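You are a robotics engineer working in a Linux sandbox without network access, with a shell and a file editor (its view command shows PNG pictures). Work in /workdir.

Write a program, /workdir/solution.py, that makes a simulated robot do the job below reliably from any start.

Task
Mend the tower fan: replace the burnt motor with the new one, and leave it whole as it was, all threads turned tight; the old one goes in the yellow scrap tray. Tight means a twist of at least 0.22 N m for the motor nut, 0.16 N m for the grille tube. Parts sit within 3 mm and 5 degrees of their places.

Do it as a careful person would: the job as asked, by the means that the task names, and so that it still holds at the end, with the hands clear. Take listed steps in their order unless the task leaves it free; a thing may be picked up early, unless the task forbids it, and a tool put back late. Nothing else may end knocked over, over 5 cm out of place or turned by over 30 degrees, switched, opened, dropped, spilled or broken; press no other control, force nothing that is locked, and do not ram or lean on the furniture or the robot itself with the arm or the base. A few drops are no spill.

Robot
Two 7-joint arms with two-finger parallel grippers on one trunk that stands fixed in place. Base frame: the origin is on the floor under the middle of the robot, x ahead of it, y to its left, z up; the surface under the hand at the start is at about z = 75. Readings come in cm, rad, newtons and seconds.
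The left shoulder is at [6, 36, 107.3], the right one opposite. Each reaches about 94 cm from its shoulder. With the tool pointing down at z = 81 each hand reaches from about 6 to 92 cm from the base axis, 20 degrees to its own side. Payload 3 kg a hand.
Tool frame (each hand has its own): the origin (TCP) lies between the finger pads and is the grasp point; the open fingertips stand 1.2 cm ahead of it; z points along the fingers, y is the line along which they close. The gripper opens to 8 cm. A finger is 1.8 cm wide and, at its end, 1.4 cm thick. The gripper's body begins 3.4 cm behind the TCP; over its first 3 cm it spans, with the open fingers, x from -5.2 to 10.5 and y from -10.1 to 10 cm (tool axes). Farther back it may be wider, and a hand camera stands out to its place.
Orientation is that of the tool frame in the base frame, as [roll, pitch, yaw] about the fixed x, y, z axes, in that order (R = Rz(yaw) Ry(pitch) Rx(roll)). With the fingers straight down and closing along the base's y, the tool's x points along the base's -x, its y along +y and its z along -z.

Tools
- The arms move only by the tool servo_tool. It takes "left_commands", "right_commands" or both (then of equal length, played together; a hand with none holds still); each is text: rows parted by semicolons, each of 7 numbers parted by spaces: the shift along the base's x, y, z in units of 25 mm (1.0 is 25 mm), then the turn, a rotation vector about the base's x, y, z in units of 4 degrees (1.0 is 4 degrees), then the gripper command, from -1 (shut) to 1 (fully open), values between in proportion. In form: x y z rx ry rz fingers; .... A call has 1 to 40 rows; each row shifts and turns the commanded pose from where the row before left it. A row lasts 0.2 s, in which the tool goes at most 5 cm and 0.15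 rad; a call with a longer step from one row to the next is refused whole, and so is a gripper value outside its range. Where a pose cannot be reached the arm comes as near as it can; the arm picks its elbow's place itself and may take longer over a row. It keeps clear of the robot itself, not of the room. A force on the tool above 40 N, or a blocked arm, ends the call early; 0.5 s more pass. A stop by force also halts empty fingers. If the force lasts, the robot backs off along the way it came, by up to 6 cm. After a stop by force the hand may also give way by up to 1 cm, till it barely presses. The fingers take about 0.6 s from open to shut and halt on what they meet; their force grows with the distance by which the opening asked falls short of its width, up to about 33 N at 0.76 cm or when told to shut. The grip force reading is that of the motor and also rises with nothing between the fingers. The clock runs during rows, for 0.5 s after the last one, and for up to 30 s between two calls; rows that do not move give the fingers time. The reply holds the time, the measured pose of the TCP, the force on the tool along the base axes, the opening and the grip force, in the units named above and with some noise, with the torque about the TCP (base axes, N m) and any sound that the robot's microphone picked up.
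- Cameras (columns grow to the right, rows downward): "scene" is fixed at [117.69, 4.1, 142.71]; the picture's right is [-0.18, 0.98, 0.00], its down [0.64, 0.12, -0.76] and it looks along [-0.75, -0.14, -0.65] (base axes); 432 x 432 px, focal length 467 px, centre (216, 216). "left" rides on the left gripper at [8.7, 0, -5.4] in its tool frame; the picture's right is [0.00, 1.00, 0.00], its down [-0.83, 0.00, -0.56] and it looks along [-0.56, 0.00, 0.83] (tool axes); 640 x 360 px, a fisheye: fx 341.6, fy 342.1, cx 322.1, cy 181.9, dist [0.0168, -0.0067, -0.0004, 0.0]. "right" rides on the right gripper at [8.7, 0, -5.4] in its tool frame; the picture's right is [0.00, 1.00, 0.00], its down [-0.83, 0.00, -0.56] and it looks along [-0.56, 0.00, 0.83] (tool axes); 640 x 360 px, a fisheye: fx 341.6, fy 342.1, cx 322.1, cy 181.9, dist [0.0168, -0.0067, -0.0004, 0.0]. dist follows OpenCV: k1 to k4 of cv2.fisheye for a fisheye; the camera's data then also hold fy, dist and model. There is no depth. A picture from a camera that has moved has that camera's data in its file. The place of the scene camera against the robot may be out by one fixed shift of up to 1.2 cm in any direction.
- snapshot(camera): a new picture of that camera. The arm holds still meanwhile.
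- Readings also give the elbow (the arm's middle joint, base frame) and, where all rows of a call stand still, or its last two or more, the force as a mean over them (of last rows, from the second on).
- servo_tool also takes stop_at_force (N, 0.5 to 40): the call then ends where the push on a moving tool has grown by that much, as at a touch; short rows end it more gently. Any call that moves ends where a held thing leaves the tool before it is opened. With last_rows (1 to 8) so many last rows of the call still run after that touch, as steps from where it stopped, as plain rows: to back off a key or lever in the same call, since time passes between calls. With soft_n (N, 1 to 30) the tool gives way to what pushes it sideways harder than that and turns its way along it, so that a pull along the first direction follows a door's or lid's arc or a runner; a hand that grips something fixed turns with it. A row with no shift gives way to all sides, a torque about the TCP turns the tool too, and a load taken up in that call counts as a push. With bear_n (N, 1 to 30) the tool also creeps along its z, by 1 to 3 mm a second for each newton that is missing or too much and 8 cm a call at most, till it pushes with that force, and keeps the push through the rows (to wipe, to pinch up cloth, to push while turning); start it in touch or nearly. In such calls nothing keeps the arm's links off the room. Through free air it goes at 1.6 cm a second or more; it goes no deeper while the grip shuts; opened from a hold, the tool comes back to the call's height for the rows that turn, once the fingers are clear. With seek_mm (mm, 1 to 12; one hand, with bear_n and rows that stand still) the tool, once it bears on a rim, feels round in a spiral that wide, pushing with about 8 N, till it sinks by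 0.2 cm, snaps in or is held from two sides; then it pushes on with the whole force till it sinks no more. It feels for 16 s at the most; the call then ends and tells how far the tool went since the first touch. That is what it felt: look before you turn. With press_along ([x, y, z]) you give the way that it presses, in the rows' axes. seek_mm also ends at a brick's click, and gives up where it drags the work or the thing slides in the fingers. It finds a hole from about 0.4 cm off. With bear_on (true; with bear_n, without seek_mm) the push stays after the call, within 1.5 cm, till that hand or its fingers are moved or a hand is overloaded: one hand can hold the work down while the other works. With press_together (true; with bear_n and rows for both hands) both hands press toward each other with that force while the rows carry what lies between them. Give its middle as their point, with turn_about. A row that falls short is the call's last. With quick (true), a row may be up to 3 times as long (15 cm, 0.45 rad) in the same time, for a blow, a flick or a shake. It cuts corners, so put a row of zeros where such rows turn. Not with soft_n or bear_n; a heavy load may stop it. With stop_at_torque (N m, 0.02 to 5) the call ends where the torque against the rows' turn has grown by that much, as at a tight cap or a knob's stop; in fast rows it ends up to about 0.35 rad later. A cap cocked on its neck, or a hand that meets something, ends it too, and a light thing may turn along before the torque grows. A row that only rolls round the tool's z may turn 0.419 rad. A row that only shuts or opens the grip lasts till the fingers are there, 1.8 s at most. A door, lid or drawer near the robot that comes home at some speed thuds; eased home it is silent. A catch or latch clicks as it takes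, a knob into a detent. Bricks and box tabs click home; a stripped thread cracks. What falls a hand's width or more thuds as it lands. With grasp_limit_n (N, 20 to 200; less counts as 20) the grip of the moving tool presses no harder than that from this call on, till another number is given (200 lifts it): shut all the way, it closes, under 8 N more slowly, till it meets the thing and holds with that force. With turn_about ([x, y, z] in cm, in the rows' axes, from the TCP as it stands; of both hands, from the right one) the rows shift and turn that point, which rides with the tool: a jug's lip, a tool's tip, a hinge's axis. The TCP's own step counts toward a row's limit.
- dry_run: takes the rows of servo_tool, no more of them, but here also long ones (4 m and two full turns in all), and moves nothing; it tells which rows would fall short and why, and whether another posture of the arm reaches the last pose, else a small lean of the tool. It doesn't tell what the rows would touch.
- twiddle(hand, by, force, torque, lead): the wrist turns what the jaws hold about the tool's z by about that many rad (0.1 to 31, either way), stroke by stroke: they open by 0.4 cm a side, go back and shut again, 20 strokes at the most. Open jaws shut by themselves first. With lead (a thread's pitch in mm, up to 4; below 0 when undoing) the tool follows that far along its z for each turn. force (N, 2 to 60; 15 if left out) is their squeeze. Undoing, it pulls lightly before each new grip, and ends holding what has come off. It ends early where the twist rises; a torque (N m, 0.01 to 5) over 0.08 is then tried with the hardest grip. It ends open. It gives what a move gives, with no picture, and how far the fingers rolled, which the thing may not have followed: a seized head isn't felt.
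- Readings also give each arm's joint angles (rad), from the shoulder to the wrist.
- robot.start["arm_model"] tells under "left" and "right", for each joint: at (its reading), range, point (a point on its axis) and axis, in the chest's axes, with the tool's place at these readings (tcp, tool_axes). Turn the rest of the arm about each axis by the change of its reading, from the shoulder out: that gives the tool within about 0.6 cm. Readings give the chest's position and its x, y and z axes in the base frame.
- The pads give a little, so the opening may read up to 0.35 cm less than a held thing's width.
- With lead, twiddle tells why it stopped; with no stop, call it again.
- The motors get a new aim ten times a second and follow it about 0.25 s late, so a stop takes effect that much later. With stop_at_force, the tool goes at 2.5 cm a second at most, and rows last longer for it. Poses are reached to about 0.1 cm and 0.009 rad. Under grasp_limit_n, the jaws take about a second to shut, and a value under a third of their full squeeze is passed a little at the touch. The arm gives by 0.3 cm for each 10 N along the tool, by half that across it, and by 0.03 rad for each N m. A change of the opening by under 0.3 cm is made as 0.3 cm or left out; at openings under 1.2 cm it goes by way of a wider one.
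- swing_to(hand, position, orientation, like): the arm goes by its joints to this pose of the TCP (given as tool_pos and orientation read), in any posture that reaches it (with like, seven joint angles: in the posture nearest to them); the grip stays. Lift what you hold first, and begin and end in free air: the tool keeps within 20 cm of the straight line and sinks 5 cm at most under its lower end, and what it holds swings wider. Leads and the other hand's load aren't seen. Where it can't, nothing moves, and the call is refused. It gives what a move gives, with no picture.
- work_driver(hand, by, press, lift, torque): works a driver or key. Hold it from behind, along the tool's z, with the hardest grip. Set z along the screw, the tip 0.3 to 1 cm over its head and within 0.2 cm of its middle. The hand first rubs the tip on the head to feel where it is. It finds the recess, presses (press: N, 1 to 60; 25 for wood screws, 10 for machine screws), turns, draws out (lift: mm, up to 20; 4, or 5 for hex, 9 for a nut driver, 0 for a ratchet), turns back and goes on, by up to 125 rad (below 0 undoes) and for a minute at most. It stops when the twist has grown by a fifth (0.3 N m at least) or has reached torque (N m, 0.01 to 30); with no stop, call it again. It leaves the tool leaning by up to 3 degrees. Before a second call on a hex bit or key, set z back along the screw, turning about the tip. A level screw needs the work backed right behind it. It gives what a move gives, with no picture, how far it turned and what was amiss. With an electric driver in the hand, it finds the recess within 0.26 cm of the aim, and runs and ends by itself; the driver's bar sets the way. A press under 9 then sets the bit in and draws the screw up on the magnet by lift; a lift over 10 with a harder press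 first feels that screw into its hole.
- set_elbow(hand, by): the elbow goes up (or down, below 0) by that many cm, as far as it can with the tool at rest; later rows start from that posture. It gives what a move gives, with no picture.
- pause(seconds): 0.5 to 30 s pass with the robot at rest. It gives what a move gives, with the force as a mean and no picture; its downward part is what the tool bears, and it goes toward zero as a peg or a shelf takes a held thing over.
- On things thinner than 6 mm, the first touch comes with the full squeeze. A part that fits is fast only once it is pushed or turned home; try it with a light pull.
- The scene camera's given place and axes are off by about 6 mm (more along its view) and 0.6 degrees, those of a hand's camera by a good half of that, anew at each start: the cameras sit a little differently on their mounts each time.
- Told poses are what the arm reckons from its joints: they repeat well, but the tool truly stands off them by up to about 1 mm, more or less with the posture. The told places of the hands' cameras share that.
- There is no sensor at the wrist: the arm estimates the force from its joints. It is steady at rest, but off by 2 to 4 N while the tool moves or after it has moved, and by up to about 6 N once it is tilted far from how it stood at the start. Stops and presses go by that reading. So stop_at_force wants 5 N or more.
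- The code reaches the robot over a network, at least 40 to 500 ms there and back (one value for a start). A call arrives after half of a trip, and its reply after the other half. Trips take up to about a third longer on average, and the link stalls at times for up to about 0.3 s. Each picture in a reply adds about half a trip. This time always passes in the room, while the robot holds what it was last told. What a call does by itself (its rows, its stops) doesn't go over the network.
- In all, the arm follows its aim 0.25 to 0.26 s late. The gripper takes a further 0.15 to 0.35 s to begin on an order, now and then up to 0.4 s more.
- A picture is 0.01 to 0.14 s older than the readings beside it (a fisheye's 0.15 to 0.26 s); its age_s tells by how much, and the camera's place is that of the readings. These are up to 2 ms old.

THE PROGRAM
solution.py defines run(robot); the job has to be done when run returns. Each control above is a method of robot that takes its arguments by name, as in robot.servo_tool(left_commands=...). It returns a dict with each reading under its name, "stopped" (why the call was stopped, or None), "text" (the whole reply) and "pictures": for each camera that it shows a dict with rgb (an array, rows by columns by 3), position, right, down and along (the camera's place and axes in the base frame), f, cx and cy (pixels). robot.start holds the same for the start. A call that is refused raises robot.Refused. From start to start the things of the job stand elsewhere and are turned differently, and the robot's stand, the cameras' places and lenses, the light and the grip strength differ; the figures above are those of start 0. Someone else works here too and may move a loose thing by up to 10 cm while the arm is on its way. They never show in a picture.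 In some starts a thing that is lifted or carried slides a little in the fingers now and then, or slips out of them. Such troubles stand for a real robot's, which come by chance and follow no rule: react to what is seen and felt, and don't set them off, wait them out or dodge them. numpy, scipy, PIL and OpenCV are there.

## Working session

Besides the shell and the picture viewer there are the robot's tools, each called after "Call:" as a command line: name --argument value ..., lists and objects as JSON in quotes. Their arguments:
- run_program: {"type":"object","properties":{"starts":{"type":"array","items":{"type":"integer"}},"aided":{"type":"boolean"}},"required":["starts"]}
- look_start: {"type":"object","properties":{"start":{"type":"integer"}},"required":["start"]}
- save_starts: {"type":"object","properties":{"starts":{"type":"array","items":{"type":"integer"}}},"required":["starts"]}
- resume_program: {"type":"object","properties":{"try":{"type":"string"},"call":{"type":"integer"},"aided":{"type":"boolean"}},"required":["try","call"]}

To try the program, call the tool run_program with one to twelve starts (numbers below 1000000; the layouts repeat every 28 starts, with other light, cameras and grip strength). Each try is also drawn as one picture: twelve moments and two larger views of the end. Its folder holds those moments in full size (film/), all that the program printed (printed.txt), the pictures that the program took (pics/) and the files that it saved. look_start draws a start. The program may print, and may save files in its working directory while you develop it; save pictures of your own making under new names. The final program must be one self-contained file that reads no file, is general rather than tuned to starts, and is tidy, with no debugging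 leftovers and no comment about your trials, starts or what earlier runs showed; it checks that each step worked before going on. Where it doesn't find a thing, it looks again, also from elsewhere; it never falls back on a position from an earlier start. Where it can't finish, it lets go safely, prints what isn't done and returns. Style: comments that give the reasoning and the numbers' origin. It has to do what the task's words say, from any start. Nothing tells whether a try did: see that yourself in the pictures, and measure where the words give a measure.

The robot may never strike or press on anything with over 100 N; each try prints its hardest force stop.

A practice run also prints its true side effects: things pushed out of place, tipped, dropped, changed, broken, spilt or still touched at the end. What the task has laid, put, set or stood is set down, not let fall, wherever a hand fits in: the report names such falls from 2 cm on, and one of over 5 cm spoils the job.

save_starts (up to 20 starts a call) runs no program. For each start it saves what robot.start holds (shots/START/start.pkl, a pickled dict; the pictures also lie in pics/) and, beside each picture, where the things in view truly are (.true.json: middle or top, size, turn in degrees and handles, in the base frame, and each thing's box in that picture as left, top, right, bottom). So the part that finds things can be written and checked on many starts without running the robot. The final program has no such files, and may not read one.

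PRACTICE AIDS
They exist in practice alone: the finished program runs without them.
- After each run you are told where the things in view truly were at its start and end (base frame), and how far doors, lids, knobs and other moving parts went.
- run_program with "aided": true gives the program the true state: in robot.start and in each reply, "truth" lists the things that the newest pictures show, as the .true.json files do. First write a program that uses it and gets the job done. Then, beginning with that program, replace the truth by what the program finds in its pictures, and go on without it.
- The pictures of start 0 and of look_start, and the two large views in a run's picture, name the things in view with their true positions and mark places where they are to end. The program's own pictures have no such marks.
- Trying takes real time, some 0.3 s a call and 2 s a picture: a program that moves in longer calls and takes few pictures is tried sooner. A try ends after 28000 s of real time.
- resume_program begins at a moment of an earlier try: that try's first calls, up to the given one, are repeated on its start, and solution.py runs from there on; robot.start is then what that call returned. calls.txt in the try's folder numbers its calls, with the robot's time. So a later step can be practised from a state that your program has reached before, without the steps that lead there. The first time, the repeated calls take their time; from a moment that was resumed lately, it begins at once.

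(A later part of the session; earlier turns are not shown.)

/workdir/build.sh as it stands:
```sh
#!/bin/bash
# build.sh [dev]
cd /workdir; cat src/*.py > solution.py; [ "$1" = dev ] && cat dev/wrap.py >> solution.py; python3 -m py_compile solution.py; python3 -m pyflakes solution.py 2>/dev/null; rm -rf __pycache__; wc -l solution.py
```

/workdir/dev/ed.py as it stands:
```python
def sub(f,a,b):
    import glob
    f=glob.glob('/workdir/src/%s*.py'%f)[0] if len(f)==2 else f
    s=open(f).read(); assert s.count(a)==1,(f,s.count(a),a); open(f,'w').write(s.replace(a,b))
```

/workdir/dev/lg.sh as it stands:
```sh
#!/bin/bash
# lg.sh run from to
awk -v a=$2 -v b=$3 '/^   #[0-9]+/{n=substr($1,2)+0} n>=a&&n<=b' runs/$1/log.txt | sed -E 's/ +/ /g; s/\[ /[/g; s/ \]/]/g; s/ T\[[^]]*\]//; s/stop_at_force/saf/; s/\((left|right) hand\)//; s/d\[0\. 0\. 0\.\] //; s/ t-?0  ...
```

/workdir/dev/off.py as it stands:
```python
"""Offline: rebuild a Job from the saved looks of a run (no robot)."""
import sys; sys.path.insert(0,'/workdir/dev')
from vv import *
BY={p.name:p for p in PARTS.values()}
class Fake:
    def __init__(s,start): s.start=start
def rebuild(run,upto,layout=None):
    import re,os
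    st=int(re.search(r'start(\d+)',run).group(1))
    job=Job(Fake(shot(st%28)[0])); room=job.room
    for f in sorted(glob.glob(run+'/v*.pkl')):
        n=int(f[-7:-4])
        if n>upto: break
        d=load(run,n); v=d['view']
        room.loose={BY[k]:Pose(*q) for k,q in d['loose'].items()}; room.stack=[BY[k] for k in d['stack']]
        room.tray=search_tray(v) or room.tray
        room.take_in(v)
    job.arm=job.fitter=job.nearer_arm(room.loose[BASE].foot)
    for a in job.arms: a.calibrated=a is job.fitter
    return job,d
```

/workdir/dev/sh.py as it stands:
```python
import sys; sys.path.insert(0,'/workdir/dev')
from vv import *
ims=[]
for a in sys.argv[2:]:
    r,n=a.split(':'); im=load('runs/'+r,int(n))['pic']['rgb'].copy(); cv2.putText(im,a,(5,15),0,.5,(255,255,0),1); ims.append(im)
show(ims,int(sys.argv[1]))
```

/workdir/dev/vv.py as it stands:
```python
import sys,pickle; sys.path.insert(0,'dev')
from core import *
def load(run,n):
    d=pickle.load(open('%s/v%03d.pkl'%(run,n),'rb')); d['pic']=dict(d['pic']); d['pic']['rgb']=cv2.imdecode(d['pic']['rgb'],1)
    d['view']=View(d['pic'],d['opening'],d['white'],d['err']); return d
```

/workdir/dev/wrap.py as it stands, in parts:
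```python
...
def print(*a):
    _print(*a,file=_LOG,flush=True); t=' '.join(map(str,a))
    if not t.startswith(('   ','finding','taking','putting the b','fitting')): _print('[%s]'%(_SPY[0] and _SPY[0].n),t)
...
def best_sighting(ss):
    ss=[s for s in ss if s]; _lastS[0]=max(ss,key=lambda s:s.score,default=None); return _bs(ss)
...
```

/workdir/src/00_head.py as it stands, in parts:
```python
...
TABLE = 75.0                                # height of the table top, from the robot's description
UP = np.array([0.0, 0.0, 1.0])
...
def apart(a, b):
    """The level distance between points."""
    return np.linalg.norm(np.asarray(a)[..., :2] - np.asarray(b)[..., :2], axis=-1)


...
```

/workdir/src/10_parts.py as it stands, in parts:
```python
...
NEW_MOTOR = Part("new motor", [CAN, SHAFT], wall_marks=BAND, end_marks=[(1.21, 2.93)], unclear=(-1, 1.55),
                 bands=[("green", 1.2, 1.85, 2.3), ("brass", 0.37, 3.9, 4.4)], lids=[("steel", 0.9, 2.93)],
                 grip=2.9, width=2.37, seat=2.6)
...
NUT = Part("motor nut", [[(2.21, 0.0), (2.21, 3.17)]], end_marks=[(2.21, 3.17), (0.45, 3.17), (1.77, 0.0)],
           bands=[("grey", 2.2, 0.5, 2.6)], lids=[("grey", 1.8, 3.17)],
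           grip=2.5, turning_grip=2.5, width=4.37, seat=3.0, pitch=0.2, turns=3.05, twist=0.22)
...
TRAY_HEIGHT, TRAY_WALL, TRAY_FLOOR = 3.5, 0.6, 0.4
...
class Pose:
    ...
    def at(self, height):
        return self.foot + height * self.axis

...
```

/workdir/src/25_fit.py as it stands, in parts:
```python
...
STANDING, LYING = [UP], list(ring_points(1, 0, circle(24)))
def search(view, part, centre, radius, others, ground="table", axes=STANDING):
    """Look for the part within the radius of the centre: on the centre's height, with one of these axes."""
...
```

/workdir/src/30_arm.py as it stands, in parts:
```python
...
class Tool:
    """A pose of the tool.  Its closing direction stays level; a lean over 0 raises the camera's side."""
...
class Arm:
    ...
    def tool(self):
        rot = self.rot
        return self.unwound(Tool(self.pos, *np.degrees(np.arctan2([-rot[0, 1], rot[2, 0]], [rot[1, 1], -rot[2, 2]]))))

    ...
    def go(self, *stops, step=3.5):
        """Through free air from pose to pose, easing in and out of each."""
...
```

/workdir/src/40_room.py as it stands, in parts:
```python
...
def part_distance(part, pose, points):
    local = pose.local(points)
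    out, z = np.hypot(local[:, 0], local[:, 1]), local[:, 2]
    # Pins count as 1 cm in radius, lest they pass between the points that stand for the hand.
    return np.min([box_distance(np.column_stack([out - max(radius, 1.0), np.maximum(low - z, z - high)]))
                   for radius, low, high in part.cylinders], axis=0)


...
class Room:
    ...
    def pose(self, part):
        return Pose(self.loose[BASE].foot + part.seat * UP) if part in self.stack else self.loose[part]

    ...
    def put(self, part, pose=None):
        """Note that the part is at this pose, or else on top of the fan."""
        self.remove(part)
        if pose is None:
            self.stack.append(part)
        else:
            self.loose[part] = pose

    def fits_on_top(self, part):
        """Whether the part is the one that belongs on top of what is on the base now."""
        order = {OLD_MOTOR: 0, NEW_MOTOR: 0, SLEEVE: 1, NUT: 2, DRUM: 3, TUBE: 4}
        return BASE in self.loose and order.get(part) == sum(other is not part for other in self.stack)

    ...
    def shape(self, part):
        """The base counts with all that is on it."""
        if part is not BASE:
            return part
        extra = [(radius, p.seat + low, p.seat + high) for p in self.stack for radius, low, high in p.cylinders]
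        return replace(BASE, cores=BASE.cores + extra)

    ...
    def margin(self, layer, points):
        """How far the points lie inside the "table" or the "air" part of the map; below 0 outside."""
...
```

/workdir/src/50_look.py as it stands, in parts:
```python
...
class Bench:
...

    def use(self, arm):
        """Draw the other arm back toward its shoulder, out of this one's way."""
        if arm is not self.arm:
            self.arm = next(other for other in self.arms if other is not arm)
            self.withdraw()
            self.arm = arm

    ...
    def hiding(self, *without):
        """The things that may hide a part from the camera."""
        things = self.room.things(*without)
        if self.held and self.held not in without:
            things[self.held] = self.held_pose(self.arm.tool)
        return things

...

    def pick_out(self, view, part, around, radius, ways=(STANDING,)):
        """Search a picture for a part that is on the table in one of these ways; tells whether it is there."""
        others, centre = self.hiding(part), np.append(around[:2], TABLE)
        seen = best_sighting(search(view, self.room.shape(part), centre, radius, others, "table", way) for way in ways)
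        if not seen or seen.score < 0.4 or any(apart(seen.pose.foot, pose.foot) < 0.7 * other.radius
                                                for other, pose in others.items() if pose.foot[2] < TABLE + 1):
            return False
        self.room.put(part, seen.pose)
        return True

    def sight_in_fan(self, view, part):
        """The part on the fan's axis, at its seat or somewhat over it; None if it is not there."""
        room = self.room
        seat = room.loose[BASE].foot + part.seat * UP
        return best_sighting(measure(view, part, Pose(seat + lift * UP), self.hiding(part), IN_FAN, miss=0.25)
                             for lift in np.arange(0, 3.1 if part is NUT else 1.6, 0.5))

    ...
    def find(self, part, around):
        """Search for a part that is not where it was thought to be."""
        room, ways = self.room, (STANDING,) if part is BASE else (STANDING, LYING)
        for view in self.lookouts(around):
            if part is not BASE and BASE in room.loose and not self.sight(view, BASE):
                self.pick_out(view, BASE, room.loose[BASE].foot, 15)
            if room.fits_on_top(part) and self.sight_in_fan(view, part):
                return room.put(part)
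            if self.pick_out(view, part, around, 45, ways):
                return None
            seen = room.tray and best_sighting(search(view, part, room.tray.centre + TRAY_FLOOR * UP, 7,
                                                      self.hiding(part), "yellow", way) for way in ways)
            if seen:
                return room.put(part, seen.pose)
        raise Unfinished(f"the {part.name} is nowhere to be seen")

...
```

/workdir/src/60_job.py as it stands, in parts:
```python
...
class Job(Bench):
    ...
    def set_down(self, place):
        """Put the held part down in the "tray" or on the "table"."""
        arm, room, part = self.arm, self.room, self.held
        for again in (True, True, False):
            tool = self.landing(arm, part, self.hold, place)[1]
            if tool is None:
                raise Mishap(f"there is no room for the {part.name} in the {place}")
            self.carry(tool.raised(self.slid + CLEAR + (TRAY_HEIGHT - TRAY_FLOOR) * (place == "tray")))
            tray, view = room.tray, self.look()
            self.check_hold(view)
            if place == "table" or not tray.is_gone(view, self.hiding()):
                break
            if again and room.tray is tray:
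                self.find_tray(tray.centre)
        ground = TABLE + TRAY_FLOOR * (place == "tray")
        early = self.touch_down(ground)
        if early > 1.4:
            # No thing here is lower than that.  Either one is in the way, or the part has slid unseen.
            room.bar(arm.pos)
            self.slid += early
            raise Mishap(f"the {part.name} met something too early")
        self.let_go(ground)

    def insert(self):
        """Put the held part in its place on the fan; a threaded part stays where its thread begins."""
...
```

```bash
cd /workdir; dev/lg.sh 035_start0 205 222 230; echo; dev/lg.sh 035_start21 112 128 230; echo; dev/lg.sh 035_start19 188 239 200 | cut -c1-200
```

```text
 #205 look 
 held new motor slide 0.00 best other e0.30 c0.52 nominal err[-0.08 0.04 -0.06] tilt0 yaw161.0
 #206 425s(2) r n5 d[0. 0. 2.9] -> [50.25 11.07 82.34] y61.9 l0.2 F[0.4 -1. -3.3] w2.34 
 #207 428s(2) r n9 -> [50.22 11.1 82.31] y61.9 l35.1 F[-1.2 0.6 -0.3] w2.34 
 #208 429s(1) r n1 -> [50.23 11.1 82.33] y61.7 l35.0 F[-0.8 0.6 0.3] w3.54 
 #209 430s(1) r n5 -> [50.23 11.1 82.32] y61.9 l35.0 F[-0.9 0.5 0.3] w3.54 
INJECTED drop of new motor (0, 4.5, 0, 35)
 truth [('new motor', [51.1, 12.7, 76.2], 90)]
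 #211 432s(1) r n1 -> [50.23 11.09 82.32] y61.7 l35.0 F[-0.6 0.6 0.3] w0.00 
again: it slipped out of the fingers
 #212 433s(0) r n1 -> [50.23 11.1 82.32] y61.9 l35.0 F[-0.8 0.5 0.4] w0.00 
 #213 434s(1) r n1 -> [50.23 11.09 82.32] y61.7 l35.0 F[-0.8 0.6 0.4] w4.17 
 #214 435s(1) r n3 d[0. 0. 0.48] -> [50.24 11.09 82.8] y61.9 l35.0 F[-0.5 0. -1.1] w4.17 
 #215 438s(2) r n17 d[-7.65 -8.63 23.2] t-15 -> [50.02 10.81 95.6] y61.9 l35.1 F[-0.1 -1.6 -0.9] w4.17 right hand out of reach, approached as far as the arm can: row 5 (row 5: the arm would meet the other arm; short by 2.4 cm and 
again: the arm fell short of its goal
 #216 440s(1) r n1 -> [50.04 10.82 95.57] y61.9 l35.2 F[-0.5 -1.5 -1.4] w5.97 
 #217 440s(1) r n9 d[0. 0. 7.] -> [50.04 10.82 95.57] y61.9 l35.2 F[0. -1.6 -1.1] w5.97 right hand out of reach, approached as far as the arm can: row 1 (row 1: the arm would meet the other arm; short by 0.5 cm and 0.0 rad)
again: the arm fell short of its goal
 #218 442s(1) r n1 -> [50.04 10.82 95.58] y61.9 l35.2 F[-0.4 -1.5 -1.4] w7.77 
 #219 442s(1) r n9 d[0. 0. 7.] -> [50.04 10.82 95.58] y61.9 l35.2 F[-0.4 -1.8 -1.6] w7.77 right hand out of reach, approached as far as the arm can: row 1 (row 1: the arm would meet the other arm; short by 0.5 cm and 0.0 rad)
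again: the arm fell short of its goal
 #220 443s(1) r n1 -> [50.04 10.82 95.58] y61.9 l35.2 F[-0.4 -1.6 -1.4] w7.77 
 #221 444s(0) r n9 d[0. 0. 7.] -> [50.04 10.82 95.58] y61.9 l35.2 F[-0.3 -1.6 -1.4] w7.77 right hand out of reach, approached as far as the arm can: row 1 (row 1: the arm would meet the other arm; short by 0.5 cm and 0.0 rad)
again: the arm fell short of its goal
 #222 445s(0) r n1 -> [50.04 10.82 95.58] y61.9 l35.2 F[-0.1 -1.7 -1.3] w7.77 

 #112 look 
 held motor nut slide 0.00 best other e0.39 c0.84 nominal err[-0.29 0.19 -0.09] tilt0 yaw16.0
 #113 226s(2) l n6 d[0. 0. 3.9] -> [75.49 5.94 86.58] y-23.7 l0.1 F[-0.4 0.8 -0.7] w4.37 
 #114 227s(1) l n4 d[0.29 -1.47 0.] -> [75.74 4.45 86.55] y-23.7 l0.2 F[-1.2 -0.3 0.2] w4.37 
 #115 228s(1) l n1 -> [75.75 4.46 86.57] y-23.7 l0.2 F[-1.2 -0.2 0.3] w5.57 
 #116 230s(1) l n5 -> [75.75 4.46 86.57] y-23.7 l0.2 F[-1.1 -0.3 0.3] w5.57 
INJECTED drop of motor nut (1, 5.5, 1.5, 0)
 truth [('motor nut', [76.0, 4.6, 81.4], 39)]
 #118 232s(1) l n1 -> [75.75 4.46 86.56] y-23.7 l0.2 F[-1.1 -0.3 0.3] w0.00 
again: it slipped out of the fingers
 #119 232s(1) l n1 -> [75.75 4.46 86.56] y-23.7 l0.2 F[-1. -0.3 0.2] w0.00 
 #120 234s(1) l n1 -> [75.75 4.46 86.56] y-23.7 l0.2 F[-1.1 -0.3 0.3] w6.14 
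 #121 237s(2) l n13 d[-9.15 4.14 19.44] t-1 -> [66.56 8.66 106.05] y-24.1 l-0.3 F[0. -0.3 -0.3] w6.14 
 #122 look 
 sight base [75.5 5.91 75.] e0.87 c0.92 err[-0.1 0.11 0.] tilt0 yaw-138.0
 #123 244s(4) l n18 d[5.5 -2.53 -0.05] t90 -> [72.09 5.99 105.97] y65.7 l0.1 F[-0.1 0.7 0.] w6.14 
 #124 look 
 sight base [75.53 5.9 75.] e0.89 c0.95 err[-0.07 0.1 0.] tilt0 yaw-138.0
 #125 255s(6) l n34 d[-0.03 0.14 0.03] t-180 -> [72.1 6.02 105.99] y-114.1 l0.1 F[-0.1 -0.1 0.2] w6.14 
 #126 look 
 sight base [75.5 5.94 75.] e0.73 c0.87 err[-0.1 0.14 0.] tilt0 yaw-138.0
again: the hand has no room at the motor nut
 #127 260s(2) l n1 -> [72.1 6.02 106.] y-114.1 l0.1 F[0. 0. 0.3] w7.96 
Not done: taking off the motor nut, and all that follows it (Unfinished('no hand gets at the motor nut')).
 #128 265s(4) l n22 d[-30.1 23.85 8.31] t104 -> [41.97 29.83 114.35] y-9.7 l-0.1 F[0.6 -0.3 0.6] w7.96 
REAL 404 s, cpu 19 s, calls 128, pics 23

 #188 388s(2) l n5 d[0. 0. 2.9] -> [73.41 -0.58 82.34] y-58.5 l-0.1 F[0.8 -0.2 -0.3] w2.38 
 #189 391s(2) l n10 d[-7.56 4.1 0.] -> [65.85 3.5 82.37] y-58.5 l34.6 F[0.1 0.8 1.4] w2.38 
 #190 392s(1) l n1 -> [65.86 3.5 82.39] y-58.5 l34.6 F[0.1 0.8 1.9] w3.55 
 #191 394s(1) l n5 -> [65.86 3.5 82.39] y-58.5 l34.6 F[0.1 0.7 1.9] w3.55 heard: thud, thud, thud, thud
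INJECTED drop of new motor (0, 4.5, 0, 35)
 truth [('new motor', [41.8, 77.5, 1.8], 108)]
 #193 396s(1) l n1 -> [65.86 3.5 82.39] y-58.5 l34.6 F[0.1 0.7 1.9] w0.00 
again: it slipped out of the fingers
 #194 396s(1) l n1 -> [65.86 3.5 82.39] y-58.5 l34.6 F[0.1 0.7 1.9] w0.00 
 #195 398s(1) l n1 -> [65.86 3.5 82.39] y-58.5 l34.6 F[0.1 0.8 1.9] w4.17 
 #196 399s(1) l n3 d[0. 0. 0.41] -> [65.87 3.51 82.78] y-58.5 l35.0 F[0. 0.1 1.3] w4.17 
 #197 404s(3) l n19 d[-9.71 6.04 23.22] t31 -> [56.15 9.62 105.95] y-27.9 l-0.1 F[1.2 -0.2 0.1] w4.17 
 #198 look 
 sight base [70.18 6.05 75.] e1.00 c0.92 err[-0.02 -0.25 0.] tilt0 yaw-75.0
 #199 418s(7) l n18 d[5.32 -2.87 0.05] t90 -> [61.51 6.73 105.99] y62.4 l-0.1 F[1.1 0.3 0.5] w4.17 
 #200 look 
 sight base [70.17 6.14 75.] e1.00 c0.94 err[-0.03 -0.16 0.] tilt0 yaw-75.0
 #201 431s(6) l n34 d[-0.04 0.02 0.01] t-180 -> [61.53 6.79 106.01] y-117.9 l-0.2 F[1.6 -0.6 0.7] w4.17 
 #202 look 
 sight base None e0.32 c0.58 FAILED
 #203 446s(6) l n19 d[16.14 1.68 -0.01] t97 -> [77.65 8.44 105.97] y-21.2 l0.1 F[0.3 -0.2 0.5] w4.17 
 #204 look 
 sight base [70.06 6.29 75.] e1.00 c0.91 err[-0.14 -0.01 0.] tilt0 yaw-75.0
 #205 459s(6) l n9 d[-11.49 17.2 0.03] t11 -> [66.17 25.63 106.01] y-9.6 l-0.1 F[1.9 0.4 0.6] w4.17 
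 #206 look 
 sight base [69.91 6.13 75.] e1.00 c0.94 err[-0.29 -0.17 0.] tilt0 yaw-75.0
 #207 473s(7) l n14 d[1.71 -33.97 -0.01] t-26 -> [67.85 -8.39 106.07] y-35.5 l0.2 F[1.4 -0.6 0.5] w4.17 
 #208 look 
 sight base [70.31 6.21 75.] e1.00 c0.94 err[0.11 -0.09 0.] tilt0 yaw-75.0
 #209 484s(5) l n1 -> [67.85 -8.39 106.05] y-35.5 l0.2 F[1.3 -0.5 0.4] w7.96 
 #210 492s(4) l n35 d[2.46 14.6 -18.35] t-154 -> [70.4 6.1 87.69] y170.2 l-0.2 F[1.6 0. 0.4] w7.96 
 #211 497s(2) l n21 d[-0.09 0.11 -5.99] -> [70.42 6.3 81.71] y170.2 l-0.2 F[1.4 0. 0.1] w7.96 saf=6 
 #212 498s(1) l n1 -> [70.42 6.3 81.72] y170.2 l-0.2 F[1.4 0. 0.1] w7.96 saf=8 
 #213 500s(1) l n1 -> [70.42 6.3 81.73] y169.8 l-0.2 F[1.3 0.6 0.1] w2.18 
 #214 502s(1) l n1 -> [70.42 6.3 81.72] y169.8 l-0.2 F[1.3 0.5 0.1] w8.00 
 #215 504s(1) l n8 t90 -> [70.46 6.28 81.71] y-99.4 l-0.1 F[1.3 1. -0.2] w8.00 saf=8 
 #216 506s(1) l n1 -> [70.45 6.28 81.69] y-99.7 l0.0 F[1.4 1. -0.1] w2.18 
 #217 507s(1) l n1 -> [70.45 6.28 81.69] y-99.7 l0.0 F[1.4 1. -0.1] w8.00 
 #218 510s(1) l n8 t-90 -> [70.39 6.31 81.72] y169.7 l0.2 F[1.6 0.4 0.5] w8.00 saf=8 
 #219 511s(1) l n1 -> [70.4 6.32 81.73] y169.9 l0.1 F[1.7 0.3 0.4] w2.11 
 #220 513s(1) l n1 -> [70.4 6.32 81.73] y169.9 l0.1 F[1.7 0.4 0.5] w7.96 
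 #221 515s(1) l n8 d[-0.09 -0.11 5.97] -> [70.32 6.19 87.68] y170.4 l-0.3 F[1.3 0.1 -0.3] w7.96 
 #222 523s(4) l n37 d[-14.16 3.36 18.32] t162 -> [56.07 9.52 105.98] y-27.8 l0.1 F[1.6 0.2 0.3] w7.96 
 #223 look 
 sight base [70.17 6.03 75.] e0.98 c0.91 err[-0.03 -0.27 0.] tilt0 yaw-75.0
 #224 538s(6) l n18 d[5.4 -2.77 0.02] t90 -> [61.52 6.74 105.96] y62.2 l0.1 F[1.3 1.1 0.] w7.96 
 #225 look 
 sight base [70.15 6.1 75.] e1.00 c0.95 err[-0.05 -0.2 0.] tilt0 yaw-75.0
 #226 552s(7) l n34 d[-0.05 0.01 0.04] t-180 -> [61.54 6.73 106.01] y-117.7 l0.0 F[1.8 0.8 0.4] w7.96 
 #227 look 
 sight base None e0.32 c0.54 FAILED
 #228 567s(7) l n19 d[16.13 1.74 -0.01] t97 -> [77.64 8.45 105.95] y-21.4 l0.0 F[0.2 0.5 0.7] w7.96 
 #229 look 
 sight base [70.09 6.34 75.] e1.00 c0.91 err[-0.11 0.04 0.] tilt0 yaw-75.0
 #230 581s(7) l n17 d[-35.63 21.43 8.34] t12 -> [42.12 29.95 114.29] y-9.3 l-0.1 F[1.9 -0.3 0.3] w7.96 
 #231 582s(1) r n1 -> [42.04 -29.83 114.23] y9.6 l0.0 F[-0.2 1. 0.3] w4.13 
 #232 590s(6) r n40 d[33.45 11.29 -33.31] t176 -> [75.56 -18.66 80.87] y-174.2 l-0.2 F[0. 1.5 -0.7] w4.13 
 #233 592s(1) r n2 -> [75.55 -18.69 80.84] y-174.2 l-0.2 F[0.5 1.1 -1.2] w4.13 
 #234 look 
 sight new motor [74.02 -20.47 76.61] e0.55 c0.64 err[125.03 -27.24 75.41] tilt90 yaw33.0
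again: the new motor has been moved
 #235 595s(2) r n1 -> [75.55 -18.69 80.84] y-174.2 l-0.2 F[0.6 1.1 -1.1] w5.93 
 #236 597s(1) r n9 d[0. 0. 7.] -> [75.54 -18.67 87.87] y-174.2 l-0.2 F[-0.8 2.1 -0.9] w5.93 
again: the hand has no room at the new motor
 #237 598s(1) r n1 -> [75.52 -18.63 87.83] y-174.2 l-0.1 F[0.3 1.5 -0.8] w7.72 
 #238 601s(2) r n9 d[0. 0. 7.] -> [75.54 -18.66 94.89] y-174.2 l-0.1 F[-1.1 1.4 0.1] w7.72 
Not done: fitting the new motor, and all that follows it (Unfinished('no hand gets at the new motor')).
 #239 609s(5) r n37 d[-33.53 -11.22 19.4] t-176 -> [42.04 -29.85 114.35] y9.9 l-0.2 F[1. 2.1 -0.1] w7.72 
REAL 784 s, cpu 120 s, calls 239, pics 50
```

```bash
cd /workdir; grep -l "meet the other arm" runs/*/log.txt; grep -h "out of reach, approached" runs/0{27,28,29,3}*/log.txt | cut -c1-260 | grep -v "^   #2[1-4][0-9] 4[3-6]" | head -20; python3 - <<'E'
import glob,re
# how far does each arm go to the other side?
rows=[]
for f in sorted(glob.glob('runs/0[23]*/log.txt')):
    best={}
    for l in open(f):
        m=re.match(r'\s+#(\d+) \S+ ([lr]) n\d+ .*-> \[\s*(\S+)\s+(\S+)\s+(\S+?)\s*\] y(\S+) l(\S+)',l)
        if not m: continue
        x,y,z=map(float,m.groups()[2:5]); s=1 if m[2]=='r' else -1
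        d=((x-42)**2+(s*y-30)**2)**.5
        if d<best.get('d',99): best=dict(d=d,n=m[1],arm=m[2],p=(x,y,z),yaw=m[6],lean=m[7])
    if best: rows.append((round(best['d'],1),f,best))
for r in sorted(rows,key=lambda r:r[0])[:14]: print(r)
E
```

```text
runs/035_start0/log.txt
   #153 275s(2) l n26 d[13.48  9.93 -0.38] t-125 -> [75.3  -3.38 83.22] y-55.3 l2.8 F[-0.6  1.7 -0.3] T[-0.34 -0.13 -0.06] w4.11 left hand out of reach, approached as far as the arm can: row 3 (row 3: the arm is stretched; short by 0.4 cm and 0.052 rad)
   #155 277s(2) l n23 d[13.03  8.85 -0.42] t-115 -> [75.24 -3.17 83.2 ] y-57.1 l3.4 F[-0.2  2.2  0.3] T[-0.37 -0.16 -0.01] w4.11 left hand out of reach, approached as far as the arm can: row 2 (row 2: the arm is stretched; short by 0.6 cm and 0.07 rad)
   #156 278s(3) l n34 d[13.09  8.64 -4.72] t0 -> [75.49 -2.8  83.09] y-57.0 l3.4 F[-0.2  1.6  0.3] T[-0.33 -0.17 -0.05] w4.11 stop_at_force=8 left hand out of reach, approached as far as the arm can: row 2 (row 2: the arm is stretched; short by 0.6 cm and 0.0 
   #161 285s(3) l n29 d[13.76  7.8  -7.31] t-128 -> [75.35 -1.83 90.03] y-64.9 l5.5 F[-0.7  1.6 -0.9] T[-0.29 -0.27 -0.06] w4.22 left hand out of reach, approached as far as the arm can: row 3 (row 3: the arm is stretched; short by 0.7 cm and 0.087 rad)
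   #163 286s(2) l n24 d[12.93  7.28 -7.23] t-120 -> [75.33 -1.61 89.99] y-66.7 l6.1 F[-0.4  2.  -0.7] T[-0.28 -0.1  -0.01] w4.22 left hand out of reach, approached as far as the arm can: row 2 (row 2: the arm is stretched; short by 0.6 cm and 0.07 rad)
   #164 287s(3) l n39 d[ 12.95   7.06 -11.51] t0 -> [75.52 -1.26 89.65] y-66.6 l6.1 F[-0.7  2.   0. ] T[-0.24 -0.17  0.02] w4.22 stop_at_force=8 left hand out of reach, approached as far as the arm can: row 2 (row 2: the arm is stretched; short by 0.6 cm and 0
   #169 294s(3) l n29 d[ 14.12   6.07 -13.86] t-119 -> [74.97 -0.15 96.67] y-73.5 l7.9 F[0.  0.  0.1] T[-0.17 -0.12 -0.08] w4.22 left hand out of reach, approached as far as the arm can: row 3 (row 3: the arm is stretched; short by 0.8 cm and 0.105 rad)
   #171 296s(2) l n23 d[ 13.26   5.58 -13.87] t-112 -> [75.02  0.02 96.28] y-76.1 l8.6 F[-0.5  0.5 -0.3] T[-0.18 -0.26 -0.11] w4.22 left hand out of reach, approached as far as the arm can: row 2 (row 2: the arm is stretched; short by 0.9 cm and 0.087 rad)
   #172 297s(3) l n40 d[ 11.49   4.71 -15.48] t0 -> [75.24  0.16 95.88] y-76.0 l8.5 F[-1.6  1.1  0.8] T[-0.18 -0.28 -0.08] w4.22 stop_at_force=8 left hand out of reach, approached as far as the arm can: row 2 (row 2: the arm is stretched; short by 0.5 cm and 0
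   #173 298s(2) l n7 d[ 1.72  0.71 -2.32] t0 -> [75.52  0.37 95.37] y-76.1 l8.3 F[0.6 1.1 0.9] T[-0.22 -0.07 -0.07] w4.22 stop_at_force=8 left hand out of reach, approached as far as the arm can: row 2 (row 2: the arm is stretched; short by 0.4 cm and 0.0 rad)
   #178 305s(3) l n29 d[ 14.94   3.91 -19.61] t-109 -> [ 74.74   1.95 102.44] y-87.7 l11.6 F[ 0.3 -0.5  1.6] T[-0.05 -0.06  0.  ] w4.22 left hand out of reach, approached as far as the arm can: row 3 (row 3: the arm is stretched; short by 0.3 cm and 0.035 rad)
   #183 339s(5) r n39 d[ 7.31 14.41 -0.35] t202 -> [79.38 -8.82 83.14] y60.2 l8.4 F[-0.4 -0.7 -0.5] T[-0.04  0.02 -0.06] w4.15 right hand out of reach, approached as far as the arm can: row 11 (row 11: the arm is stretched; short by 0.4 cm and 0.052 rad)
   #200 376s(10) l n40 d[-3.89 27.34  0.  ] t233 -> [83.29 12.28 84.03] y-111.9 l29.9 F[ 0.5 -1.1 -1.4] T[ 0.16 -0.18  0.1 ] w2.34 left hand out of reach, approached as far as the arm can: row 17 (row 17: the arm is stretched; short by 0.6 cm and 0.087 rad)
   #201 376s(2) l n16 d[-1.01  7.11 -4.02] t61 -> [83.13 12.49 83.92] y-110.8 l29.9 F[ 0.5 -1.6 -1.2] T[ 0.09 -0.14  0.11] w2.34 left hand out of reach, approached as far as the arm can: row 1 (row 1: the arm is stretched; short by 0.5 cm and 0.087 rad)
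   #203 378s(5) l n11 d[ 0.    0.   -4.89] t0 -> [82.93 12.55 81.06] y-110.9 l29.9 F[-0.6 -1.6 -0.3] T[ 0.04 -0.04  0.  ] w2.34 stop_at_force=8 left hand out of reach, approached as far as the arm can: row 7 (row 7: the arm is stretched; short by 0.5 cm and 0.
   #207 387s(6) l n40 d[-2.23 23.25 -3.97] t201 -> [82.01 13.8  83.95] y-102.3 l29.8 F[ 0.6 -1.5 -1.2] T[0.33 0.11 0.05] w2.34 left hand out of reach, approached as far as the arm can: row 3 (row 3: the arm is stretched; short by 0.5 cm and 0.087 rad)
   #209 389s(8) l n11 d[ 0.    0.   -4.92] t0 -> [81.8  13.82 80.96] y-102.3 l29.8 F[-0.2 -0.3 -0.3] T[ 0.1  -0.17 -0.17] w2.34 stop_at_force=8 left hand out of reach, approached as far as the arm can: row 8 (row 8: the arm is stretched; short by 0.5 cm and 0.
   #211 392s(3) l n40 d[-1.81 22.16 -1.02] t192 -> [80.66 15.32 83.89] y-92.5 l29.8 F[ 0.9 -1.  -0.9] T[ 0.27  0.09 -0.05] w2.34 left hand out of reach, approached as far as the arm can: row 5 (row 5: the arm is stretched; short by 0.3 cm and 0.052 rad)
   #214 396s(6) l n11 d[ 0.    0.   -4.87] t0 -> [80.49 15.36 80.91] y-92.2 l29.7 F[ 1.  -1.1 -0.2] T[0.12 0.21 0.15] w2.34 stop_at_force=8 left hand out of reach, approached as far as the arm can: row 8 (row 8: the arm is stretched; short by 0.6 cm and 0.0 ra
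   #218 401s(7) l n37 d[ 0.47 20.39 -5.  ] t182 -> [79.37 16.96 84.94] y-80.8 l29.6 F[ 1.1 -2.6 -1.2] T[ 0.28  0.08 -0.03] w2.34 left hand out of reach, approached as far as the arm can: row 4 (row 4: the arm is stretched; short by 0.6 cm and 0.087 rad)
(19.8, 'runs/028_start16/log.txt', {'d': 19.750982254055113, 'n': '238', 'arm': 'r', 'p': (58.22, 18.73, 79.62), 'yaw': '61.4', 'lean': '-0.0'})
(20.1, 'runs/035_start0/log.txt', {'d': 20.052992295415663, 'n': '199', 'arm': 'r', 'p': (50.59, 11.88, 82.82), 'yaw': '62.4', 'lean': '-0.2'})
(20.7, 'runs/032_start84/log.txt', {'d': 20.715462823697663, 'n': '158', 'arm': 'r', 'p': (50.3, 11.02, 79.5), 'yaw': '45.9', 'lean': '-0.1'})
(21.8, 'runs/034_start6/log.txt', {'d': 21.760670945538422, 'n': '193', 'arm': 'l', 'p': (52.82, -11.12, 105.99), 'yaw': '-134.9', 'lean': '0.2'})
(22.1, 'runs/029_start62/log.txt', {'d': 22.11319967802037, 'n': '180', 'arm': 'l', 'p': (60.2, -17.44, 82.93), 'yaw': '-14.3', 'lean': '0.2'})
(22.1, 'runs/032_start90/log.txt', {'d': 22.12080468699093, 'n': '171', 'arm': 'l', 'p': (60.66, -18.12, 82.83), 'yaw': '-14.7', 'lean': '0.1'})
(22.8, 'runs/032_start105/log.txt', {'d': 22.761410325373074, 'n': '149', 'arm': 'l', 'p': (59.97, -16.03, 78.6), 'yaw': '-88.9', 'lean': '-0.1'})
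(23.6, 'runs/029_start78/log.txt', {'d': 23.56389186870454, 'n': '159', 'arm': 'r', 'p': (45.71, 6.73, 82.74), 'yaw': '46.6', 'lean': '-0.1'})
(23.8, 'runs/032_start92/log.txt', {'d': 23.83880869506696, 'n': '188', 'arm': 'l', 'p': (57.42, -11.82, 82.76), 'yaw': '-43.1', 'lean': '0.4'})
(23.9, 'runs/029_start56/log.txt', {'d': 23.922911612092705, 'n': '67', 'arm': 'r', 'p': (40.01, 6.16, 82.71), 'yaw': '51.0', 'lean': '-0.0'})
(24.1, 'runs/034_start0/log.txt', {'d': 24.145287324859073, 'n': '66', 'arm': 'r', 'p': (38.05, 6.18, 84.3), 'yaw': '52.4', 'lean': '0.0'})
(24.8, 'runs/034_start25/log.txt', {'d': 24.795638729421754, 'n': '297', 'arm': 'l', 'p': (49.94, -6.51, 78.71), 'yaw': '-56.5', 'lean': '-0.1'})
(24.9, 'runs/029_start71/log.txt', {'d': 24.934943352652716, 'n': '66', 'arm': 'r', 'p': (54.05, 8.17, 83.24), 'yaw': '42.5', 'lean': '0.3'})
(25.5, 'runs/035_start8/log.txt', {'d': 25.54228063427383, 'n': '271', 'arm': 'l', 'p': (61.91, -14.0, 82.78), 'yaw': '-41.7', 'lean': '-0.2'})
```

```bash
cd /workdir; python3 dev/sh.py 2 035_start21:122 035_start21:124 035_start21:126 035_start19:234; python3 - <<'E'
import pickle,sys
sys.path.insert(0,'dev')
for n in (122,124,126):
    d=pickle.load(open('runs/035_start21/v%03d.pkl'%n,'rb')); print(n,d['loose'],d['stack'])
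d=pickle.load(open('shots/0/start.pkl','rb'))
print(d['arm_model']['left'])
E
```

```text
122 {'new motor': (array([ 62.79776829, -11.07694198,  75.        ]), array([0., 0., 1.])), 'base': (array([75.44569428,  5.90179451, 75.        ]), array([0., 0., 1.])), 'grille tube': (array([65.94185407, 19.95109438, 75.        ]), array([0., 0., 1.])), 'blower drum': (array([80.02329555, 21.98873803, 75.        ]), array([0., 0., 1.]))} ['burnt motor', 'motor sleeve', 'motor nut']
124 {'new motor': (array([ 62.79776829, -11.07694198,  75.        ]), array([0., 0., 1.])), 'base': (array([75.50459593,  5.91336551, 75.        ]), array([0., 0., 1.])), 'grille tube': (array([65.94185407, 19.95109438, 75.        ]), array([0., 0., 1.])), 'blower drum': (array([80.02329555, 21.98873803, 75.        ]), array([0., 0., 1.]))} ['burnt motor', 'motor sleeve', 'motor nut']
126 {'new motor': (array([ 62.79776829, -11.07694198,  75.        ]), array([0., 0., 1.])), 'base': (array([75.53126053,  5.9007489 , 75.        ]), array([0., 0., 1.])), 'grille tube': (array([65.94185407, 19.95109438, 75.        ]), array([0., 0., 1.])), 'blower drum': (array([80.02329555, 21.98873803, 75.        ]), array([0., 0., 1.]))} ['burnt motor', 'motor sleeve', 'motor nut']
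{'at': [0.24033, 0.25063, 0.09704, 1.51477, -0.02513, 1.37706, 0.33929], 'range': [[-2.86234, 2.86234], [-1.72788, 1.72788], [-2.86234, 2.86234], [0.10472, 3.03687], [-2.86234, 2.86234], [-0.57596, 3.12414], [-3.64774, 2.07694]], 'point': [[6.0, 36.0, 0.0], [6.0, 36.0, 0.0], [13.61, 34.13, 30.61], [21.15, 31.46, 28.57], [58.25, 18.6, 29.28], [58.25, 18.6, 29.28], [66.55, 15.67, 18.59]], 'axis': [[0.0, 0.0, -1.0], [0.238, 0.9713, 0.0], [-0.241, 0.0591, -0.9687], [0.328, 0.9444, -0.024], [-0.9255, 0.3264, 0.1923], [0.3327, 0.943, 0.0006], [-0.0004, -0.0005, 1.0]], 'slides': [False, False, False, False, False, False, False], 'tcp': [66.56, 15.68, 8.59], 'tool_axes': [[-1.0, -0.0001, -0.0004], [-0.0001, 1.0, 0.0005], [0.0004, 0.0005, -1.0]]}
```

View /workdir/v/a.png

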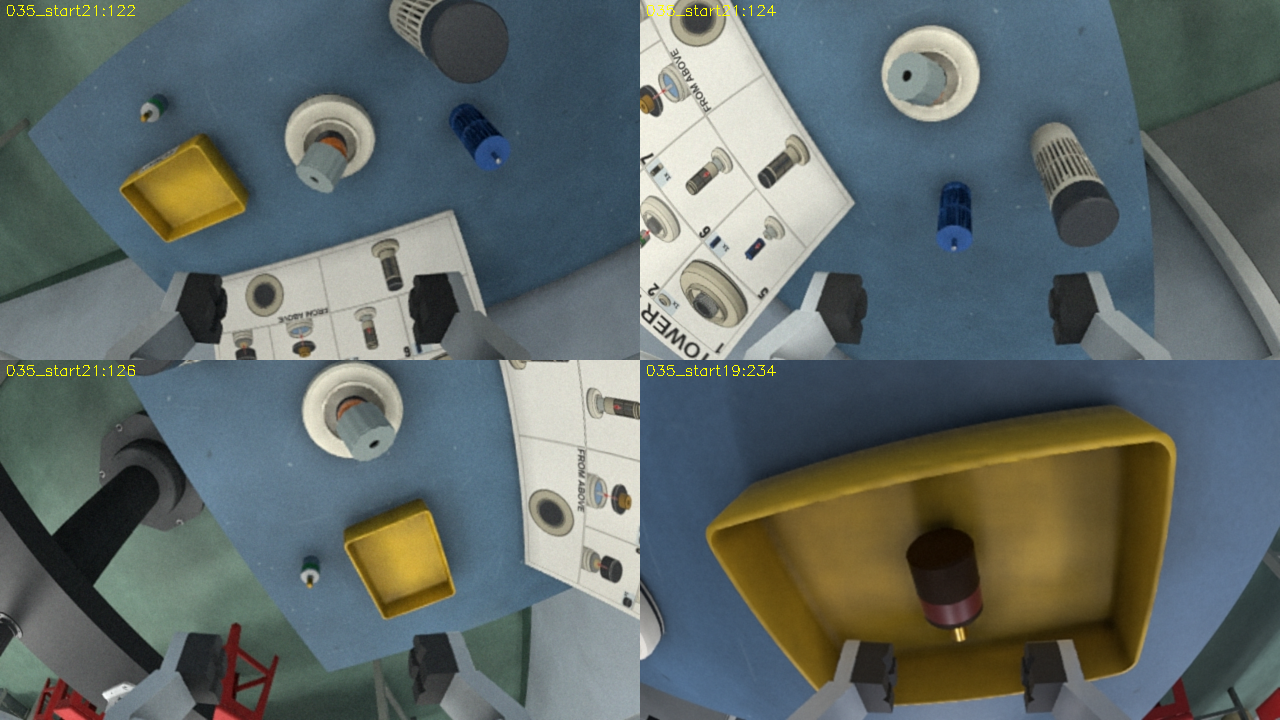

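```bash
cd /workdir; ./build.sh; python3 - <<'E'
import sys; sys.path.insert(0,'dev')
from off import *
job,d=rebuild('runs/035_start21',126)
v=d['view']; room=job.room
print(job.sight_in_fan(v,NUT))
others=job.hiding(NUT)
for way in (STANDING,LYING):
    s=search(v,NUT,np.array([75.7,4.5,75]),45,others,'table',way); print(s, s and room.margin('table',s.pose.foot))
    s=search(v,NUT,room.tray.centre+TRAY_FLOOR*UP,7,others,'yellow',way); print(s)
job,d=rebuild('runs/035_start19',229)
v=d['view']; room=job.room
for way in (STANDING,LYING):
    s=search(v,NEW_MOTOR,room.tray.centre+TRAY_FLOOR*UP,7,job.hiding(NEW_MOTOR),'yellow',way); print(s)
print(room.loose)
E
```

```text
1762 solution.py
None
None None
None
Sighting(pose=Pose(foot=array([ 91.62, -35.65,  77.21]), axis=array([ 0.94, -0.34,  0.  ])), edges=np.float32(0.54013413), colours=np.float64(0.8437398910522461)) -1.0
None
None
None
{Part(name='base', bodies=[[(5.19, 0.6), (5.18, 2.0), (4.95, 2.4)]], cores=[(3.3, 2.4, 3.2), (1.75, 2.4, 4.0)], wall_marks=[], end_marks=[(2.9, 3.21)], bands=[('cream', 5.2, 1.0, 1.8)], lids=[('cream', 4.6, 2.6)], unclear=(0, 0), grip=0.0, turning_grip=0.0, width=0.0, seat=0.0, pitch=0.0, turns=0.0, twist=0.0): Pose(foot=array([70.15,  6.1 , 75.  ]), axis=array([0., 0., 1.])), Part(name='grille tube', bodies=[[(2.81, 0.0), (2.87, 12.33), (2.87, 15.05), (2.65, 15.3)]], cores=[], wall_marks=[(2.87, 12.33)], end_marks=[], bands=[('cream', 2.8, 0.9, 2.0), ('cream', 2.8, 11.7, 12.0), ('dark', 2.87, 12.8, 14.6)], lids=[('dark', 2.2, 15.3)], unclear=(3.0, 11.4), grip=13.8, turning_grip=11.35, width=5.66, seat=2.6, pitch=0.3, turns=2, twist=0.16): Pose(foot=array([80.03, 20.06, 75.  ]), axis=array([0., 0., 1.])), Part(name='blower drum', bodies=[[(2.03, 0.0), (2.03, 8.6)]], cores=[(0.3, 8.6, 10.3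)], wall_marks=[(2.03, 1.3), (2.03, 4.67), (2.03, 5.0)], end_marks=[(2.03, 8.6)], bands=[('blue', 2.0, 0.6, 3.5), ('blue', 2.0, 5.5, 8.0)], lids=[('pale blue', 1.6, 8.6)], unclear=(0, 0), grip=7.6, turning_grip=0.0, width=4.0, seat=6.4, pitch=0.0, turns=0.0, twist=0.0): Pose(foot=array([66.04, 22.03, 75.  ]), axis=array([0., 0., 1.])), Part(name='motor nut', bodies=[[(2.21, 0.0), (2.21, 3.17)]], cores=[], wall_marks=[], end_marks=[(2.21, 3.17), (0.45, 3.17), (1.77, 0.0)], bands=[('grey', 2.2, 0.5, 2.6)], lids=[('grey', 1.8, 3.17)], unclear=(0, 0), grip=2.5, turning_grip=2.5, width=4.37, seat=3.0, pitch=0.2, turns=3.05, twist=0.22): Pose(foot=array([72.03, 33.87, 75.  ]), axis=array([0., 0., 1.])), Part(name='motor sleeve', bodies=[[(1.65, 0.0), (1.65, 1.56)]], cores=[], wall_marks=[], end_marks=[(1.65, 1.56), (0.46, 1.56), (1.25, 0.0)], bands=[('orange', 1.65, 0.3, 1.2)], lids=[('orange', 1.35, 1.56)], unclear=(0, 0), grip=1.65, turning_grip=0.0, width=3.26, seat=4.3, pitch=0.0, turns=0.0, twist=0.0): Pose(foot=array([62.56, 10.68, 75.  ]), axis=array([0., 0., 1.])), Part(name='burnt motor', bodies=[[(1.21, 0.0), (1.21, 2.93)], [(0.37, 3.5), (0.37, 4.7)]], cores=[], wall_marks=[(1.21, 1.6), (1.21, 2.55)], end_marks=[], bands=[('soot', 1.2, 0.3, 1.2), ('red', 1.2, 1.85, 2.3)], lids=[('burnt', 0.9, 2.93)], unclear=(0, 0), grip=2.9, turning_grip=0.0, width=2.37, seat=2.6, pitch=0.0, turns=0.0, twist=0.0): Pose(foot=array([ 77.67, -17.91,  76.61]), axis=array([-0.97, -0.24,  0.  ]))}
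```

```bash
cd /workdir; python3 - <<'E'
import sys; sys.path.insert(0,'dev')
from ed import sub
sub('50','''    def pick_out(self, view, part, around, radius, ways=(STANDING,)):
        """Search a picture for a part that is on the table in one of these ways; tells whether it is there."""
        others, centre = self.hiding(part), np.append(around[:2], TABLE)
        seen = best_sighting(search(view, self.room.shape(part), centre, radius, others, "table", way) for way in ways)
        if not seen or seen.score < 0.4 or any(apart(seen.pose.foot, pose.foot) < 0.7 * other.radius
                                                for other, pose in others.items() if pose.foot[2] < TABLE + 1):
            return False
        self.room.put(part, seen.pose)
        return True
''','''    def pick_out(self, view, part, around, radius, ways=(STANDING,), ground="table"):
        """Search a picture for a part that is on this ground in one of these ways; tells whether it is there."""
        others, centre = self.hiding(part), np.append(around[:2], TABLE + TRAY_FLOOR * (ground == "yellow"))
        seen = best_sighting(search(view, self.room.shape(part), centre, radius, others, ground, way) for way in ways)
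        # Among so many places another thing may look a little like the part, so this asks for more.
        if not seen or seen.score < 0.4 or seen.pose.fallen and seen.edges < 0.6:
            return False
        middle = seen.pose.at(part.height / 2)[None]
        if any(part_distance(other, pose, middle)[0] < 0.6 for other, pose in others.items() if other is not self.held):
            return False
        self.room.put(part, seen.pose)
        return True
''')
sub('50','''            if self.pick_out(view, part, around, 45, ways):
                return None
            seen = room.tray and best_sighting(search(view, part, room.tray.centre + TRAY_FLOOR * UP, 7,
                                                      self.hiding(part), "yellow", way) for way in ways)
            if seen:
                return room.put(part, seen.pose)
''','''            if (self.pick_out(view, part, around, 45, ways)
                    or room.tray and self.pick_out(view, part, room.tray.centre, 7, ways, "yellow")):
                return
''')
sub('50','''            if room.fits_on_top(part) and self.sight_in_fan(view, part):
                return room.put(part)
''','''            if room.fits_on_top(part) and self.sight_in_fan(view, part):
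                room.put(part)
                return
''')
sub('50','''    def use(self, arm):
        """Draw the other arm back toward its shoulder, out of this one's way."""
        if arm is not self.arm:
            self.arm = next(other for other in self.arms if other is not arm)
''','''    def other_arm(self, arm):
        return next(other for other in self.arms if other is not arm)

    def use(self, arm):
        """Draw the other arm back toward its shoulder, out of this one's way."""
        if arm is not self.arm:
            self.arm = self.other_arm(arm)
''')
sub('60','''        arm, room, part = self.arm, self.room, self.held
        if part is None:
''','''        arm, room, part = self.arm, self.room, self.held
        if "meet the other arm" in arm.reply["text"]:
            idle = self.other_arm(arm)
            idle.go(Tool(idle.shoulder * [1, 0.9, 1] + [31, 0, 19], idle.tool.yaw))
        if part is None:
''')
E
grep -n '"text"' src/*.py; python3 - <<'E'
import pickle
d=pickle.load(open('/workdir/shots/0/start.pkl','rb')); print(d.keys())
E
./build.sh; ls dev
```

```text
src/30_arm.py:124:            self.sounds += re.findall(r"\b(?:pop|snap)\b", self.reply["text"])
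src/60_job.py:359:        if "meet the other arm" in arm.reply["text"]:
dict_keys(['stopped', 'text', 'time', 'left_tool_pos', 'left_orientation', 'left_ft_force', 'left_ft_torque', 'left_grip_width', 'left_gripper_force', 'left_joint angles', 'left_elbow', 'right_tool_pos', 'right_orientation', 'right_ft_force', 'right_ft_torque', 'right_grip_width', 'right_gripper_force', 'right_joint angles', 'right_elbow', 'chest position', 'chest axes', 'pictures', 'arm_model'])
1769 solution.py
bases.txt
bundle.py
cam1.pkl
col.py
col2.py
colall.py
colours.pkl
colrep.py
colstat.py
core.py
core0.py
ed.py
heldset.py
inject.py
lg.sh
lyset.py
off.py
old_shape.py
sh.py
solution_028_dev.py
src_029
t1.py
t10.py
t11.py
t12.py
t13.py
t14.py
t15.py
t2.py
t3.py
t4.py
t5.py
t6.py
t7.py
t8.py
t9.py
tw.py
vv.py
wrap.py
```

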